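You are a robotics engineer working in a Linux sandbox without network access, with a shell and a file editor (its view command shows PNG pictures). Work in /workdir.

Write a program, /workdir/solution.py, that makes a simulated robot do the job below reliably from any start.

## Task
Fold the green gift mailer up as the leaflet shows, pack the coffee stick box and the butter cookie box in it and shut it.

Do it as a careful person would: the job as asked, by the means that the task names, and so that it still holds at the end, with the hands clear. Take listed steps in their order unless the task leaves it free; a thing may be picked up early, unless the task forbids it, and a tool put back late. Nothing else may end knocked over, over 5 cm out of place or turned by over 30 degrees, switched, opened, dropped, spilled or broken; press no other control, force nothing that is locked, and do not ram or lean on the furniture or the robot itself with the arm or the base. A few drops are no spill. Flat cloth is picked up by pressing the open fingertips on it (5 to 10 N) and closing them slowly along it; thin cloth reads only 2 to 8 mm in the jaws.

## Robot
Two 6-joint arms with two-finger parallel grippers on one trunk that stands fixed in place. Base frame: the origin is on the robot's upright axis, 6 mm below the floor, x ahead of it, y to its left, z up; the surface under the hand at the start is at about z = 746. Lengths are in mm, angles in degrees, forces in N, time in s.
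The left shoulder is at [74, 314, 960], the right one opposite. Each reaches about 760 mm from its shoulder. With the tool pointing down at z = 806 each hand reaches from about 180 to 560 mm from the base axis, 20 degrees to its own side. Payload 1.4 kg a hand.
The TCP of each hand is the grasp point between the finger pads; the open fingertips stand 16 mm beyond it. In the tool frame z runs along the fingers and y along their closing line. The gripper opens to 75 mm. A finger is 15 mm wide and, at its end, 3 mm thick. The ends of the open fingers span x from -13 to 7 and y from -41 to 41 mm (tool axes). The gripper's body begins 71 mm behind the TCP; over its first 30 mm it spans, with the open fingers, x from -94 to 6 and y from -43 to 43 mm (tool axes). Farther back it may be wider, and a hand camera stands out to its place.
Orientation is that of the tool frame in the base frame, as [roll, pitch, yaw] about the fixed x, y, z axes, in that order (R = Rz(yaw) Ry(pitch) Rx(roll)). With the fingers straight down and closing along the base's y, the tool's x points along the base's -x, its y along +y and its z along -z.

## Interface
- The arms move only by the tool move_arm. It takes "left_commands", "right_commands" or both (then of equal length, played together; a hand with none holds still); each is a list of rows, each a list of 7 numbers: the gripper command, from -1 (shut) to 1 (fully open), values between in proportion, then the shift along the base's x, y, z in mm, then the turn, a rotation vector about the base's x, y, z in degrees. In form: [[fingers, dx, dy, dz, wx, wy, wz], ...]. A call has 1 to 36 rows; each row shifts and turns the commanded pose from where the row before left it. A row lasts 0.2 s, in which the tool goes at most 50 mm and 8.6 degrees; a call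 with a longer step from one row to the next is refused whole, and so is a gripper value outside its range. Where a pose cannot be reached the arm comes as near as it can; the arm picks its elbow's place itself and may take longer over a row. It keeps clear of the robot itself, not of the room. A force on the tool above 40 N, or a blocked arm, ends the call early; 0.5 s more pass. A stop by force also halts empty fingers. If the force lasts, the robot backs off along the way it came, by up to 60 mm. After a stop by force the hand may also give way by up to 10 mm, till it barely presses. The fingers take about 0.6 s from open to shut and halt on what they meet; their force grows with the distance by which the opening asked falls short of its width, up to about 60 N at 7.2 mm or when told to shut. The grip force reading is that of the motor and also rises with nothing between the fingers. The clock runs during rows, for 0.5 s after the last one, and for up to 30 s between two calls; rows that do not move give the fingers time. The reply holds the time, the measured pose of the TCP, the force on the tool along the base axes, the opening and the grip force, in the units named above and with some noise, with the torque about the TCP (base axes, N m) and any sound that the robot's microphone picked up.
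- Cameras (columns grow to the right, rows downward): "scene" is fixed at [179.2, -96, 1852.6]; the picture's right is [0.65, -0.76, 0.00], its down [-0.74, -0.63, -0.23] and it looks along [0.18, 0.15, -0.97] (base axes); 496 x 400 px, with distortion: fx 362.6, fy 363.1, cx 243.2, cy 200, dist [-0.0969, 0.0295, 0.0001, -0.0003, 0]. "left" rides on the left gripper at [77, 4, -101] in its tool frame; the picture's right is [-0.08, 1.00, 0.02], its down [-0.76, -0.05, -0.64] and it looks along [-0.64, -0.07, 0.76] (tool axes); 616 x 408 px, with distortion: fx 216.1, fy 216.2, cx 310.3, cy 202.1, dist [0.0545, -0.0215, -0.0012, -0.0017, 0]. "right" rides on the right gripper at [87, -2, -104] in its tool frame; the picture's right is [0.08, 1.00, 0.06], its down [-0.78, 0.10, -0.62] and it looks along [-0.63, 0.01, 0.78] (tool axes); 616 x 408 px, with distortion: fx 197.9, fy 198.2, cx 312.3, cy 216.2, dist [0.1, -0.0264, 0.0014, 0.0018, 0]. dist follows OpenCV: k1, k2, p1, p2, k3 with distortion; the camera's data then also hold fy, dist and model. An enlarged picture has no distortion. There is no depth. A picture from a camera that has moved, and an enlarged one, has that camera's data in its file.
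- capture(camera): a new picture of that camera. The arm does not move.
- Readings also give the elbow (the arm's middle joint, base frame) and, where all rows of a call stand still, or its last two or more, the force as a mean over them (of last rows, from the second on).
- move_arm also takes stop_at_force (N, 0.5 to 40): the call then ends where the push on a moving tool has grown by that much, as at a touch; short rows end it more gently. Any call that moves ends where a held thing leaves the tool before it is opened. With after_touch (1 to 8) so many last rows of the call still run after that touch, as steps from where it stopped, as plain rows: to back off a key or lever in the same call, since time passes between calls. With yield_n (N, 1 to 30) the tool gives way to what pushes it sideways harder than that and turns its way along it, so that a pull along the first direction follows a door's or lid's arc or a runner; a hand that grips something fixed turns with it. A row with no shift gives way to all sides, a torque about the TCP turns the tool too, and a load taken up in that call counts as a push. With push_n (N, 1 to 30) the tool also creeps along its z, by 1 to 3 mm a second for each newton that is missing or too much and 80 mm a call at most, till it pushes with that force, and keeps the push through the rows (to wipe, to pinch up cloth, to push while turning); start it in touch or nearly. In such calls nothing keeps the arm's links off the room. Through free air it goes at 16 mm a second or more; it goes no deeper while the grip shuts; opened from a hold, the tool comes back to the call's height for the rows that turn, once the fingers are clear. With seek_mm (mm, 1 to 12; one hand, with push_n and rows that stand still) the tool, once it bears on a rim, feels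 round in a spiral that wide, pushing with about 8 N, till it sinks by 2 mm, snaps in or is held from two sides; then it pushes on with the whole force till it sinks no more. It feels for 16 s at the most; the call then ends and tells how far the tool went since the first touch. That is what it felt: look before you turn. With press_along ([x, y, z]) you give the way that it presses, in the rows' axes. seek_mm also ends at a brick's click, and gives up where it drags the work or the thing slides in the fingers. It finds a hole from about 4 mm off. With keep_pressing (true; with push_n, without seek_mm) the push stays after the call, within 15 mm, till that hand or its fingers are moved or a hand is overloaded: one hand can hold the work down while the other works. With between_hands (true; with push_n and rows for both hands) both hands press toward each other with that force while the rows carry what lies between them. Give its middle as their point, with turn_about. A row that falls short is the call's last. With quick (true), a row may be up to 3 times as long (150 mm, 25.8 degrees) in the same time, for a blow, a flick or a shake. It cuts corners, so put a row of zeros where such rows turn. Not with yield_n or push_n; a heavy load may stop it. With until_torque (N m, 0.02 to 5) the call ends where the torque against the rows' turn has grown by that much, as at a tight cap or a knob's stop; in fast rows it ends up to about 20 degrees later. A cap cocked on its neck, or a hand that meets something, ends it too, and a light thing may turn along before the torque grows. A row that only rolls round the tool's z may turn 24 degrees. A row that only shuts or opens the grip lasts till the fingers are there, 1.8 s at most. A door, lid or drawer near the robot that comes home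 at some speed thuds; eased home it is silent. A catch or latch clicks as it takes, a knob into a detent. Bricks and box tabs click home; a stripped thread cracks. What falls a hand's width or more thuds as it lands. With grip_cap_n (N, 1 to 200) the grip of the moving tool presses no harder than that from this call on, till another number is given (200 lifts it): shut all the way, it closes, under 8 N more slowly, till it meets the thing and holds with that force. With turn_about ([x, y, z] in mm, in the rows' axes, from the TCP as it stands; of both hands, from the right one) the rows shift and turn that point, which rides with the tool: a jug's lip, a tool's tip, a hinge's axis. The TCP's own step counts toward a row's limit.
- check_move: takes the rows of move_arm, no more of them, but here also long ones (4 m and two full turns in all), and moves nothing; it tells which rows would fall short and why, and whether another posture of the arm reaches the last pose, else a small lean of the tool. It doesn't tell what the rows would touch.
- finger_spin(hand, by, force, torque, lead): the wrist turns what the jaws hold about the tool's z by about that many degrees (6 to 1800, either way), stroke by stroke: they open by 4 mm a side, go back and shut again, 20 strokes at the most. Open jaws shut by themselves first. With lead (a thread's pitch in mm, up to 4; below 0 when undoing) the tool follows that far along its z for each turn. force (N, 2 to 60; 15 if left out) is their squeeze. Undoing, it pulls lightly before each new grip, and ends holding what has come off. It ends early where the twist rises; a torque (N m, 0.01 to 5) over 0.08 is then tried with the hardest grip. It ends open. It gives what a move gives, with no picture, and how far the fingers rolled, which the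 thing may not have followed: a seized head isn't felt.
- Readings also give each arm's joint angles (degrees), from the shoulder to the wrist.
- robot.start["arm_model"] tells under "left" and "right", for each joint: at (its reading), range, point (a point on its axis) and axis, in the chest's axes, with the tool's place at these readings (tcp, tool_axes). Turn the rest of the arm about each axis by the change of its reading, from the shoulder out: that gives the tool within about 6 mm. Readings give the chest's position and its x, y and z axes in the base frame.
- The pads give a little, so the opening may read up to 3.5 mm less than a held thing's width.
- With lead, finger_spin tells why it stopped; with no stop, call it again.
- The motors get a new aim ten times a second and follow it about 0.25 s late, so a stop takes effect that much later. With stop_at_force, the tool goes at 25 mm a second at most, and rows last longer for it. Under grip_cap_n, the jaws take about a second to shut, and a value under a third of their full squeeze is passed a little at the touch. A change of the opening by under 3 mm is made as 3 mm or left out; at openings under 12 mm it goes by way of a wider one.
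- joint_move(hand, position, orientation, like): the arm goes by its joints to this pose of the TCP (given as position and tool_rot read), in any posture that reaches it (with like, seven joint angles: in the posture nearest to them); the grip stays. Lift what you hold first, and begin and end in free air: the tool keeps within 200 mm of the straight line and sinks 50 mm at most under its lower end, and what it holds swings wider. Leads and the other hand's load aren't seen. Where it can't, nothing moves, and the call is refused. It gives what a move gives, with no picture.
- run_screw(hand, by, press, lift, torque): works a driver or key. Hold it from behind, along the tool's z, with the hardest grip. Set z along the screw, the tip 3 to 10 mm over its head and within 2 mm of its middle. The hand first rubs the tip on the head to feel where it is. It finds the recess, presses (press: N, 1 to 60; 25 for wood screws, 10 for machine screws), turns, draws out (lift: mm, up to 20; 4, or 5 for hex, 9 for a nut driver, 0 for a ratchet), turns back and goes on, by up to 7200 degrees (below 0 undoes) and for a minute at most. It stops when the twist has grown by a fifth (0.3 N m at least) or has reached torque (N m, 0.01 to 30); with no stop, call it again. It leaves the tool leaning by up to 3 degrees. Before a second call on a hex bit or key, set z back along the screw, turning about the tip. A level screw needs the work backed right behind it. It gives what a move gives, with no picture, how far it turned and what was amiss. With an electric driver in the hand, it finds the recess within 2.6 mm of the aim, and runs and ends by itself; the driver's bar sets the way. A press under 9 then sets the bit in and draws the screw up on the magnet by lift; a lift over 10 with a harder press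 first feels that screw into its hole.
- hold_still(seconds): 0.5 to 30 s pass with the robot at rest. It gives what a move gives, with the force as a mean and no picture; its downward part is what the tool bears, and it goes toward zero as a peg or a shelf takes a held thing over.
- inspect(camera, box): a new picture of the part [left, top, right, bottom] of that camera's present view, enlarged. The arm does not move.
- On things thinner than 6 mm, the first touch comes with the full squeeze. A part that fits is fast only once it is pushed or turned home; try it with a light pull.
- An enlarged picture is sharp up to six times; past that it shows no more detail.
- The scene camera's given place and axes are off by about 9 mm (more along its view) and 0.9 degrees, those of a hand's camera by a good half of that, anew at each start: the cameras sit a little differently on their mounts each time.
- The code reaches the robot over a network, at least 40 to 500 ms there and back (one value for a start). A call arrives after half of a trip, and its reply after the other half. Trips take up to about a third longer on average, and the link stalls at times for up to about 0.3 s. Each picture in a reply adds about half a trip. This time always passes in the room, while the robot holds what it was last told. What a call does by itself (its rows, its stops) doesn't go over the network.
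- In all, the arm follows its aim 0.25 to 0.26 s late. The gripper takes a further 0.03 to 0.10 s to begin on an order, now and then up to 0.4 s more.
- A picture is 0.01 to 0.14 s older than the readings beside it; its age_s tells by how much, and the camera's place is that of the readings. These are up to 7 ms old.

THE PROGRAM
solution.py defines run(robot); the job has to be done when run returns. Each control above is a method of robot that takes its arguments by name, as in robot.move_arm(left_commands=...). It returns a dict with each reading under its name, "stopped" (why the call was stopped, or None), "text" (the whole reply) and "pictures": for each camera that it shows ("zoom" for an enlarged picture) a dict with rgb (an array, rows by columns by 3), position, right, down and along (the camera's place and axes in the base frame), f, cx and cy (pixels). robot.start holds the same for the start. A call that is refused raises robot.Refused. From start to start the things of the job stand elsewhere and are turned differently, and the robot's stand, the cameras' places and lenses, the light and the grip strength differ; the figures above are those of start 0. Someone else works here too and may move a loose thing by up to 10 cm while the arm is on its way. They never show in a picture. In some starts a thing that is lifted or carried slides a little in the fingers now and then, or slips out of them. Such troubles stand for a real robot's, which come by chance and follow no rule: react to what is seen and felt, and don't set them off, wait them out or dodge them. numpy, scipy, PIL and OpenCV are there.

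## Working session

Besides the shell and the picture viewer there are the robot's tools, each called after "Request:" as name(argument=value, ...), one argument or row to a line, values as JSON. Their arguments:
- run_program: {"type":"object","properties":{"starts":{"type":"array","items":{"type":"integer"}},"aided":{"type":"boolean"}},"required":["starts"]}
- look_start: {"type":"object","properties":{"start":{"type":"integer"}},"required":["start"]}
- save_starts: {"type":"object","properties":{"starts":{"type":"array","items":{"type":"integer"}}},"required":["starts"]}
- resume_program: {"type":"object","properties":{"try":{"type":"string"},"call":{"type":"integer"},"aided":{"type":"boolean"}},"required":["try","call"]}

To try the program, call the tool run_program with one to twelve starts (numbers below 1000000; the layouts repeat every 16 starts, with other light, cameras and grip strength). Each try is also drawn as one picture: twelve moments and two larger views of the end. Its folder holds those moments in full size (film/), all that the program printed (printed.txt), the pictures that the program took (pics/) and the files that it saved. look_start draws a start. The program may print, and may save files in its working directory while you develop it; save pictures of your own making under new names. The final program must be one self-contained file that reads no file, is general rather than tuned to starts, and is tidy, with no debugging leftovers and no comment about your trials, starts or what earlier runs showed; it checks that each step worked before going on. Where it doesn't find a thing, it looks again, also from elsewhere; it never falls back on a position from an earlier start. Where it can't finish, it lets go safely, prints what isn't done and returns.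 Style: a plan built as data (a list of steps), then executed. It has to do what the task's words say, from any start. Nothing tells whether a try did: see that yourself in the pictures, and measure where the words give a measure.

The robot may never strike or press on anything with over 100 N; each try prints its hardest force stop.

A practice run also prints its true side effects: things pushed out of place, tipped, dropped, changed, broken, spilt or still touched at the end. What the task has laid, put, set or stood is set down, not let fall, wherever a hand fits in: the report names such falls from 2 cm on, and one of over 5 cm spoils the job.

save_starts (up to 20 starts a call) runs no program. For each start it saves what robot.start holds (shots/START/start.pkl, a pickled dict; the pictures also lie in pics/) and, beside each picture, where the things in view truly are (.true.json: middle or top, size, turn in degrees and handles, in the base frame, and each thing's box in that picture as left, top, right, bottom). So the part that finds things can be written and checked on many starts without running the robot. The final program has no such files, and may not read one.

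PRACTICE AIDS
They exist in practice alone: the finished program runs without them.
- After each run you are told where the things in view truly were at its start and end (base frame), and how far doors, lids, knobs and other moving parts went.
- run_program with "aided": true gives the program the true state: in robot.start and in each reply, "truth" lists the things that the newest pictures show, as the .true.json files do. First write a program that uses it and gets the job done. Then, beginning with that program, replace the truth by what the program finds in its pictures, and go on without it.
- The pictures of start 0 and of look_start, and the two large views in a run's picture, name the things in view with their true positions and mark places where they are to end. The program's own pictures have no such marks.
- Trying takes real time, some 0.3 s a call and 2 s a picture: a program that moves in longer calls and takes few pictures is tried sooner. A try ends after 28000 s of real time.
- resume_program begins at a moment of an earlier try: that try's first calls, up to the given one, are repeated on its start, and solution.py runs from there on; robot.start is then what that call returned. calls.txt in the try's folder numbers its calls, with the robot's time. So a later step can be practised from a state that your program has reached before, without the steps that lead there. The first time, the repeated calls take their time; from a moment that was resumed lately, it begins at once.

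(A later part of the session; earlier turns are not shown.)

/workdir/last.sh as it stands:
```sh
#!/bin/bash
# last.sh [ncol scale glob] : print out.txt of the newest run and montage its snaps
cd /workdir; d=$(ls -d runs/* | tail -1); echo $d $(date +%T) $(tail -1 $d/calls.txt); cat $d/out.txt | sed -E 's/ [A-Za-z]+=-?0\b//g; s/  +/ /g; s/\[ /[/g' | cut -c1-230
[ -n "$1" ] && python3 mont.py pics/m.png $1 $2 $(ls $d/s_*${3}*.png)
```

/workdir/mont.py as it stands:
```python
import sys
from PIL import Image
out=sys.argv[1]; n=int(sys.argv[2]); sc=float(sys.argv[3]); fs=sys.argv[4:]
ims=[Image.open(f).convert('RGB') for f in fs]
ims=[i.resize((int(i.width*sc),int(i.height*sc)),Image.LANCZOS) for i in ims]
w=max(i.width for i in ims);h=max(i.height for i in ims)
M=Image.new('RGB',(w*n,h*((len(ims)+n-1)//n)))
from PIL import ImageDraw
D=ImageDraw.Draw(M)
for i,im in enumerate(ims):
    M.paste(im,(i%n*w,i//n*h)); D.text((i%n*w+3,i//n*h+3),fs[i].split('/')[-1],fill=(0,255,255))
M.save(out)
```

```bash
cd /workdir && ./last.sh 4 0.5
```

```text
runs/034_start15 15:58:21 659 726.7 s capture
[11] pinched 2.1
[16] SNAP back [345.0, 14.0, 750.0] -93.0 0 front=88 back=26 Lbe=100 Linner=14 Rfe=89 Rbe=89 Router=1 Rinner=1
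[26] pinched 2.1
[33] SNAP back [345.0, 14.0, 750.0] -93.0 0 back=60 Lfe=89 Lbe=89 Linner=14 Rfe=89 Rbe=89 Router=1
[43] pinched 2.1
[50] SNAP back [345.0, 14.0, 750.0] -93.0 0 back=87 Lfe=89 Lbe=89 Rfe=89 Rbe=89 Router=1 Rinner=1 Rwing=-1
[57] SNAP held [345.0, 14.0, 750.0] -93.0 0 front=88 back=87 lid=-2 Linner=14 Rfe=89 Rbe=88 Router=1 Rinner=1 Rwing=-1
[57] CHECKPOINT held call 57 time 695.3 real 286
[62] fol [-15. 205.9 2. ] [3.7 7.2 0.7] 0.67 [-4.4 7.7 7. ] 0.0 [28.3 -88.1 16.3]
[63] fol [-15. 199.7 25.8] [3.2 5.7 -3.3] 1.1 [-0.1 1.9 -2. ] 0.0 [28.2 -89. 16.1]
[64] fol [-15. 188.2 49.5] [3.3 -0.4 -0.3] 2.31 [-0.3 3. -1. ] 0.0 [28.2 -89. 16.1]
[65] fol [-15. 174.2 68.2] [3.5 -3.3 1.4] 2.5 [0.2 1.6 -3.7] 0.0 [28.2 -89. 16.1]
[66] fol [-15. 158.2 82.6] [3.5 -1.3 -0.6] 2.16 [1. 2. -1.7] 0.0 [28.2 -89. 16.1]
[67] fol [-15. 139.9 93.2] [3.3 -1.6 -0.8] 2.17 [0.5 2.4 -0.9] 0.0 [28.2 -88.9 16.1]
[68] fol [-15. 120.1 99.5] [1.9 -1.7 -1.3] 2.05 [0.4 2.1 -2.8] 0.0 [28.2 -88.9 16.1]
[69] fol [-15. 99.9 101.6] [-0.8 0.7 -2.1] 1.75 [-0.9 2.9 1.7] 0.0 [28.2 -89. 16.1]
[70] fol [-15. 80.2 99.4] [-2.2 1.1 -5. ] 1.79 [-4.5 2. 0.8] 0.0 [28.2 -88.9 16.1]
[71] fol [-15. 61.9 93.3] [-1.6 4.2 -4.3] 0.94 [-2.9 4. 2.4] 0.0 [28.2 -88.9 16.1]
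[72] fol [-15. 45.8 83.7] [0.2 7. -4.7] 0.65 [-1.5 2.4 4.5] 0.0 [28.2 -88.9 16.1]
[74] fol [-15. 40.1 70.6] [9.1 -23.2 28.2] 0.33 [-3.3 -1.4 9.5] 65.0 [28.1 -88.7 16. ]
[76] SNAP level [348.0, 13.0, 750.0] -94.0 0 front=88 back=87 Lfe=89 Lbe=90 Louter=75 Ltop=71 Linner=43 Rfe=89 Rbe=87 Router=1
[77] fol [-15. 40.3 58.7] [9. -22.5 24.7] 4.14 [-3.2 0.2 13.4] 58.0 [28.2 -88.8 16.1]
[78] fol [-15. 43.5 47.3] [10.1 -21. 22.2] 5.62 [-6. -0.5 16.5] 48.6 [28.1 -88.7 16. ]
[79] fol [-15. 49.5 37.2] [11. -20.5 25.1] 5.81 [-6.7 0.3 18.9] 41.1 [28.2 -88.7 16. ]
[80] fol [-15. 57.7 29. ] [11.9 -21.6 29.1] 6.0 [-7.4 -2.2 24.8] 32.0 [28.1 -88.7 15.9]
[82] SNAP down [348.0, 13.0, 750.0] -95.0 0 front=88 back=87 Lfe=91 Lbe=91 Louter=80 Ltop=34 Linner=90 Rfe=89 Rbe=87 Router=1 Rwing=-2
[84] 24 23.4
[85] SNAP pinch [348.0, 13.0, 750.0] -95.0 0 front=88 back=87 lid=-2 Lfe=91 Lbe=91 Louter=81 Ltop=31 Linner=95 Rfe=89 Rbe=87 Router=1
[86] 16 15.6
[87] SNAP pinch [348.0, 13.0, 750.0] -95.0 0 front=88 back=87 lid=-2 Lfe=91 Lbe=90 Louter=82 Ltop=30 Linner=97 Rfe=89 Rbe=87 Router=1
[88] 8 7.8
[89] SNAP pinch [348.0, 13.0, 750.0] -95.0 0 front=88 back=87 lid=-2 Lfe=90 Lbe=90 Louter=82 Ltop=31 Linner=96 Rfe=89 Rbe=87 Router=1
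[90] 0 0.0
[91] SNAP pinch [348.0, 13.0, 750.0] -95.0 0 front=88 back=87 lid=-2 Lfe=89 Lbe=89 Louter=82 Ltop=32 Linner=95 Rfe=89 Rbe=87 Router=1
[95] SNAP rolled [348.0, 13.0, 750.0] -95.0 0 front=88 back=87 Lfe=88 Lbe=88 Ltop=37 Linner=55 Rfe=89 Rbe=87 Router=1 Rwing=-2
[95] CHECKPOINT rolled call 95 time 726.5 real 364
[95] END real 364
```

```bash
cd /workdir && ls && cat mk.sh last.sh && wc dev/*.py && cat dev/base.py dev/vision.py
```

```text
__pycache__
dev
last.sh
mk.sh
mont.py
pics
runs
shots
show_truth.py
solution.py
start0
#!/bin/bash
# mk.sh EXPERIMENT [checkpoint.pkl]
cd /workdir
{ for f in $(cat dev/ORDER); do cat dev/$f.py; done; cat dev/devtools.py dev/steps.py; if [ -n "$2" ]; then echo "CK='$(base64 -w0 $2)'"; else echo "CK=None"; fi; cat dev/$1.py; } > solution.py
python3 -m py_compile solution.py
#!/bin/bash
# last.sh [ncol scale glob] : print out.txt of the newest run and montage its snaps
cd /workdir; d=$(ls -d runs/* | tail -1); echo $d $(date +%T) $(tail -1 $d/calls.txt); cat $d/out.txt | sed -E 's/ [A-Za-z]+=-?0\b//g; s/  +/ /g; s/\[ /[/g' | cut -c1-230
[ -n "$1" ] && python3 mont.py pics/m.png $1 $2 $(ls $d/s_*${3}*.png)
  241  1360 11415 dev/arms.py
  111   441  3548 dev/base.py
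  175  1138  8874 dev/calib.py
   18    55  1056 dev/dbg.py
  100   374  5905 dev/devtools.py
   62   245  3657 dev/dry.py
   24    45  1060 dev/e1.py
   20    47  1028 dev/e2.py
   16    36   669 dev/e3.py
   23    47  1545 dev/e4.py
   33    88  2415 dev/e5.py
   21    75  1256 dev/e6.py
   16    52   957 dev/e7.py
    4    13   299 dev/e8.py
   14    27   627 dev/e9.py
  227  1486 11551 dev/fold.py
   11    36   602 dev/off.py
   14    51   793 dev/ov.py
   60   208  3303 dev/simple.py
   37    79  1739 dev/steps.py
  241  1600 12113 dev/vision.py
 1468  7503 74412 total
import math
import numpy as np
import cv2
from scipy.spatial.transform import Rotation as Rot

SIDES = ("left", "right")
X, Y, Z = np.eye(3)


def vec(*v):
    return np.array(v, float)


def sin(degrees):
    return math.sin(math.radians(degrees))


def cos(degrees):
    return math.cos(math.radians(degrees))


def unit(v):
    v = np.asarray(v, float)
    return v / np.linalg.norm(v)


def cross(a, b):
    return np.array([a[1] * b[2] - a[2] * b[1], a[2] * b[0] - a[0] * b[2], a[0] * b[1] - a[1] * b[0]])


def turn(v):
    """Rotation matrix of a rotation vector in degrees."""
    return cv2.Rodrigues(np.radians(np.asarray(v, float)))[0]


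def turn_of(R):
    """Rotation vector, in degrees, of a rotation matrix."""
    return np.degrees(Rot.from_matrix(R).as_rotvec())


def pose(R=None, p=(0, 0, 0)):
    T = np.eye(4)
    if R is not None:
        T[:3, :3] = R
    T[:3, 3] = p
    return T


def inv(T):
    return pose(T[:3, :3].T, -T[:3, :3].T @ T[:3, 3])


def apply(T, points):
    return np.asarray(points, float) @ T[:3, :3].T + T[:3, 3]


def about(point, axis, degrees):
    """The motion that turns about an axis through a point."""
    R = turn(np.asarray(axis, float) * degrees)
    return pose(R, np.asarray(point, float) - R @ np.asarray(point, float))


def axes(z, x):
    """Tool axes with the fingers along z and the camera's side toward x."""
    z = unit(z)
    x = unit(np.asarray(x, float) - z * np.dot(x, z))
    return np.column_stack([x, cross(z, x), z])


class Chain:
    """Forward and inverse kinematics of one arm."""
    USED = [0, 1, 3, 4, 5, 6]

    def __init__(self, start, side):
        model = start["arm_model"][side]
        self.chest = pose(np.array(start["chest axes"], float).T, start["chest position"])
        self.at = np.array(model["at"])[self.USED]
        self.low, self.high = (np.array(model["range"])[self.USED] + (1, -1)).T
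        self.point = np.array(model["point"])[self.USED]
        self.axis = np.array([unit(model["axis"][i]) for i in self.USED])
        self.tool = pose(Rot.from_matrix(np.array(model["tool_axes"]).T).as_matrix(), model["tcp"])

    def forward(self, q):
        """The tool's pose, and a point on each joint's axis and its direction."""
        T, points, directions = self.chest, [], []
        for point, axis, change in zip(self.point, self.axis, q - self.at):
            points.append(T[:3, :3] @ point + T[:3, 3])
            directions.append(T[:3, :3] @ axis)
            T = T @ about(point, axis, change)
        return T @ self.tool, np.array(points), np.array(directions)

    def jacobian(self, q):
        """The tool's pose and its change (mm, degrees) for a degree of each joint."""
        T, points, directions = self.forward(q)
        return T, np.vstack([np.radians(np.cross(directions, T[:3, 3] - points)).T, directions.T])

    def solve(self, goal, q):
        """Joint angles near q for a pose, and by how much they miss it."""
        weight = vec(1, 1, 1, 3, 3, 3)
        for _ in range(40):
            T, J = self.jacobian(q)
            miss = np.r_[goal[:3, 3] - T[:3, 3], turn_of(goal[:3, :3] @ T[:3, :3].T)] * weight
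            if np.linalg.norm(miss) < 0.05:
                break
            J = J * weight[:, None]
            step = np.linalg.solve(J.T @ J + 0.02 * np.eye(6), J.T @ miss)
            moved = np.clip(q + step * min(1, 25 / np.abs(step).max()), self.low, self.high)
            if np.abs(moved - q).max() < 1e-3:
                break
            q = moved
        return q, np.linalg.norm(miss)


# ---------------------------------------------------------------- the mailer's shape
# The mailer's frame lies in the middle plane of its floor: x toward the lid, y to the left, z up.

HALF = 1.5


class Panel:
    """A stiff piece of the blank: its outline, which of its edges are cut, and its crease."""

    def __init__(self, parent, pivot, axis, outline, creases, more_edges=()):
        self.parent, self.pivot, self.axis = parent, vec(*pivot, 0), vec(*axis, 0)
        self.outline = np.array([(x, y, 0) for x, y in outline], float)
        ends = np.roll(self.outline, -1, 0)
        sense = np.sign(np.cross(self.outline, ends)[:, 2].sum())
        self.outward = np.array([sense * unit(cross(b - a, Z)) for a, b in zip(self.outline, ends)])
        self.limit = (self.outward * self.outline).sum(1)
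        points, normals, cut = [], [], []
        for i, (a, b) in enumerate(zip(self.outline, ends)):
            count = int(np.linalg.norm(b - a) / 5)
            points += [a + (b - a) * (k + 0.5) / count for k in range(count)]
            normals += [self.outward[i]] * count
            cut += [i not in creases] * count
        self.points, self.normals, self.cut = np.array(points), np.array(normals), np.array(cut)


def make_panels():
    def both(half):
        return half + [(x, -y) for x, y in reversed(half)]

    panels = {
        "floor": Panel(None, (0, 0), (1, 0), both([(-54, 88), (54, 88)]), (0, 1, 2, 3)),
        "front": Panel("floor", (-54, 0), (0, 1), both([(-116.6, 85.2), (-54, 85.2)]), (0, 1, 2)),
        "back": Panel("floor", (54, 0), (0, -1), both([(54, 85.2), (117, 85.2)]), (0, 1, 2, 3)),
        "lid": Panel("back", (117, 0), (0, -1), both([(117, 76.5), (221.4, 76.5)]), (0, 1, 2, 3)),
        "tuck": Panel("lid", (221.4, 0), (0, -1), both([(221.4, 72.2), (254, 72.2), (263, 70.4), (270.5, 65.5),
                                                       (275.5, 58), (277.3, 49.5)]), (11,)),
    }
    for side, s in zip(SIDES, (1, -1)):
        def add(name, parent, crease, outline, creases):
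            panels[f"{side} {name}"] = Panel(parent, (0, s * crease), (s, 0), [(x, s * y) for x, y in outline], creases)

        ear = [(56.8, 85), (56.8, 130.5), (60.5, 134.3), (99, 134.3), (113, 110), (115, 85)]
        add("front ear", "front", 85, [(-x, y) for x, y in ear], (5,))
        add("back ear", "back", 85, ear, (5,))
        add("outer", "floor", 88, [(-55, 88), (-55, 151.2), (55, 151.2), (55, 88)], (1, 3))
        add("top", f"{side} outer", 151.2, [(-51.2, 151.2), (-51, 158.1), (51, 158.1), (51.2, 151.2)], (1, 3))
        add("inner", f"{side} top", 158.1, [(-51, 158.1), (-48, 218.2), (48, 218.2), (51, 158.1)], (3,))
        add("wing", "lid", 76.5, [(118.6, 76.5), (120.5, 86), (124.3, 95), (129.5, 103.3), (136.3, 111), (147, 120.5),
                                  (163, 130.3), (195, 130.3), (214.2, 76.5)], (8,))
    return panels


PANELS = make_panels()
CREASES = [name for name in PANELS if name != "floor"]


def frames(place, angles):
    """For each panel, the pose that takes its points from the flat blank to where they are now."""
    found = {"floor": place}
    for name in CREASES:
        panel = PANELS[name]
        found[name] = found[panel.parent] @ about(panel.pivot, panel.axis, angles.get(name, 0.0))
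    return found


def ancestors(name):
    return [] if name == "floor" else [name] + ancestors(PANELS[name].parent)


def hidden(eye, points, owner, placed):
    """Which points lie behind a panel other than their own."""
    covered = np.zeros(len(points), bool)
    for k, (name, panel) in enumerate(PANELS.items()):
        back = inv(placed[name])
        e, p = apply(back, eye), apply(back, points)
        crossing = (p[:, 2] * np.sign(e[2]) < -0.5) & (owner != k)
        hit = e + (p - e) * (e[2] / np.where(crossing, e[2] - p[:, 2], 1))[:, None]
        covered |= crossing & (hit @ panel.outward.T < panel.limit + 2).all(1)
    return covered


def hand_pieces(opening):
    """The hand as convex pieces, each given by its corners in the tool frame."""
    def block(xs, ys, zs):
        return np.array([(x, y, z) for x in xs for y in ys for z in zs], float)

    pieces = [block((-93, 7), (-40, 40), (-86, -62)), block((-72, -15), (-29, 29), (-180, -86))]
    for s in (1, -1):
        def level(z, x, thickness):
            return block((x, 7), (s * opening / 2, s * (opening / 2 + thickness)), (z,))

        pieces.append(np.vstack([level(16, -5.5, 2.4), level(-10, -28, 7)]))
        pieces.append(np.vstack([level(-10, -28, 7), level(-45, -65, 20), level(-52, -65, 23)]))
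        pieces.append(np.vstack([level(-45, -65, 20), level(-53, -92, 23), level(-66, -92, 23)]))
    return pieces


# ---------------------------------------------------------------- seeing

class View:
    """A picture with its lens; `place` is the camera's pose (x right, y down, z along its view)."""

    def __init__(self, picture):
        self.rgb = np.ascontiguousarray(picture["rgb"], np.uint8)
        self.smooth = cv2.GaussianBlur(self.rgb.astype(np.float32), (0, 0), 0.7)
        self.f = vec(picture["f"], picture.get("fy", picture["f"]))
        self.centre = vec(picture["cx"], picture["cy"]) - PIXEL_MIDDLE
        self.dist = np.array(picture.get("dist", np.zeros(5)), float)
        R = np.column_stack([picture["right"], picture["down"], picture["along"]])
        self.given = pose(Rot.from_matrix(R).as_matrix(), picture["position"])
        self.place = self.given
        self.blocked = np.zeros(self.rgb.shape[:2], np.uint8)

    def lens(self, q):
        """Pixels of points in the camera's frame; those outside its view come out far off the picture."""
        xy = q[..., :2] / np.maximum(q[..., 2:], 1.0)
        x, y = xy[..., 0], xy[..., 1]
        r2 = np.minimum(x * x + y * y, self.widest())
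        k1, k2, p1, p2, k3 = self.dist
        radial = 1 + r2 * (k1 + r2 * (k2 + r2 * k3))
        bent = np.stack([x * radial + 2 * p1 * x * y + p2 * (r2 + 2 * x * x),
                         y * radial + p1 * (r2 + 2 * y * y) + 2 * p2 * x * y], -1)
        return np.where((x * x + y * y < 25)[..., None], bent, np.clip(xy, -50, 50)) * self.f + self.centre

    def widest(self):
        return 1.15 * float(np.sum((np.maximum(self.centre, self.rgb.shape[1::-1] - self.centre) / self.f) ** 2))

    def project(self, points):
        return self.lens(apply(inv(self.place), points))

    def rays(self, pixels):
        """Directions, in the camera's frame, toward these pixels."""
        K = np.array([[self.f[0], 0, self.centre[0]], [0, self.f[1], self.centre[1]], [0, 0, 1]])
        xy = cv2.undistortPoints(np.array(pixels, float).reshape(-1, 1, 2), K, self.dist).reshape(-1, 2)
        return np.column_stack([xy, np.ones(len(xy))])

    def inside(self, pixels, margin=2):
        return ((pixels >= margin) & (pixels <= vec(*self.rgb.shape[1::-1]) - 1 - margin)).all(-1)

    def block(self, pieces, margin):
        """Marks what these convex pieces cover as not to be looked at."""
        mask = np.zeros_like(self.blocked)
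        for piece in pieces:
            q = apply(inv(self.place), piece)
            if (q[:, 2] > 10).sum() > 2:
                cv2.fillConvexPoly(mask, cv2.convexHull(np.round(self.lens(q[q[:, 2] > 10])).astype(np.int32)), 1)
        self.blocked |= cv2.dilate(mask, cv2.getStructuringElement(cv2.MORPH_ELLIPSE, (2 * margin + 1,) * 2))


PIXEL_MIDDLE = 0.5


def sample(image, pixels, how=cv2.INTER_LINEAR):
    pixels = np.asarray(pixels, np.float32)
    return cv2.remap(image, pixels[..., 0], pixels[..., 1], how, borderMode=cv2.BORDER_REPLICATE)


def greenness(rgb):
    r, g, b = (rgb[..., k] + 6.0 for k in range(3))
    return np.log(g) - 0.62 * np.log(r) - 0.38 * np.log(b)


GREEN = 0.2


def edge_matches(view, placed, reach):
    """Pairs the model's visible cut edges with edges of green card in the picture, up to `reach` pixels away.

    Gives the points, their panels, the change of the pixel along the edge's normal for a shift of each point,
    and how far along that normal the picture's edge lies (nan where there is none)."""
    eye = view.place[:3, 3]
    points, outward, faces, owner = [], [], [], []
    for k, (name, panel) in enumerate(PANELS.items()):
        T = placed[name]
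        points.append(apply(T, panel.points[panel.cut]))
        outward.append(panel.normals[panel.cut] @ T[:3, :3].T)
        faces.append(np.tile(T[:3, 2] * np.sign(T[:3, 2] @ (eye - T[:3, 3])), (panel.cut.sum(), 1)))
        owner += [k] * panel.cut.sum()
    points, outward, faces, owner = np.vstack(points), np.vstack(outward), np.vstack(faces), np.array(owner)
    toward = (eye - points) / np.linalg.norm(eye - points, axis=1)[:, None]
    near = points + HALF * faces
    rim = np.where(((outward * toward).sum(1) > 0)[:, None], points - HALF * faces, near)
    pixels = view.project(rim)
    keep = view.inside(pixels, 4) & ((faces * toward).sum(1) > 0.15) & ~hidden(eye, near, owner, placed)
    rim, near, outward, faces, owner, pixels = (a[keep] for a in (rim, near, outward, faces, owner, pixels))
    if not len(rim):
        return rim, owner, rim, np.zeros(0)
    slope = np.stack([view.project(rim + 0.1 * e) - pixels for e in (X, Y, Z)], -1) / 0.1
    along = np.einsum("nij,nj->ni", slope, np.cross(outward, faces))
    normal = np.column_stack([along[:, 1], -along[:, 0]]) / np.linalg.norm(along, axis=1)[:, None]
    normal *= np.sign(np.einsum("ni,nij,nj->n", normal, slope, outward))[:, None]
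    thickness = np.clip(np.round(((pixels - view.project(near)) * normal).sum(1)), 0, 10).astype(int)
    steps = np.arange(-reach - 16, reach + 6)
    lines = pixels[:, None] + steps[None, :, None] * normal[:, None]
    colours = sample(view.smooth, lines)
    free = (sample(view.blocked, lines, cv2.INTER_NEAREST) == 0) & view.inside(lines)
    green = greenness(colours)
    strength = np.zeros(green.shape)
    strength[:, 1:-1] = np.linalg.norm(colours[:, 2:] - colours[:, :-2], axis=2)
    at = np.arange(16, len(steps) - 5)
    rows = np.arange(len(rim))[:, None]
    within = np.minimum(green[rows, at - 3 - thickness[:, None]], green[rows, at - 5 - thickness[:, None]])
    beyond = np.maximum(green[:, at + 3], green[:, at + 5])
    good = ((within > GREEN) & (beyond < GREEN) & free[:, at - 3] & free[:, at + 3] & (strength[:, at] > 12)
            & (strength[:, at] >= strength[:, at - 1]) & (strength[:, at] > strength[:, at + 1]))
    score = good * strength[:, at] * np.exp(-0.5 * (steps[at] / (0.6 * reach)) ** 2)
    best, rows = at[score.argmax(1)], rows[:, 0]
    a, b, c = (strength[rows, best + k] for k in (-1, 0, 1))
    offset = steps[best] + 0.5 * (a - c) / np.minimum(a - 2 * b + c, -1e-6)
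    return rim, owner, np.einsum("ni,nij->nj", normal, slope), np.where(score.max(1) > 0, offset, np.nan)


def nudged(T, twist):
    """A pose shifted (mm) and turned about its own origin (degrees), along the base's axes."""
    return pose(turn(twist[3:]) @ T[:3, :3], T[:3, 3] + twist[:3])


def twist_between(a, b):
    return np.r_[b[:3, 3] - a[:3, 3], turn_of(b[:3, :3] @ a[:3, :3].T)]


def twist_rows(points, origin, gradient):
    return np.hstack([gradient, np.radians(np.cross(points - origin, gradient))])


def fit_camera(view, placed, spread, reaches=(30, 20, 12, 8, 5, 3, 3)):
    """Moves the camera till the model's edges lie on the picture's. Gives the share that fit, and the certainty."""
    prior, firm = view.place, np.diag(1 / np.asarray(spread, float) ** 2)
    for reach in reaches:
        points, _, gradient, offset = edge_matches(view, placed, reach)
        found = np.isfinite(offset)
        J, r = -twist_rows(points[found], view.place[:3, 3], gradient[found]), offset[found]
        step = np.zeros(6)
        for _ in range(4):
            w = 1 / (1 + ((r - J @ step) / (0.25 * reach)) ** 2) ** 2
            certainty = (J.T * w) @ J
            step = np.linalg.solve(certainty + firm, (J.T * w) @ r + firm @ twist_between(view.place, prior))
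        view.place = nudged(view.place, step)
    return (np.abs(r - J @ step) < 1).sum() / max(len(offset), 30), certainty
```

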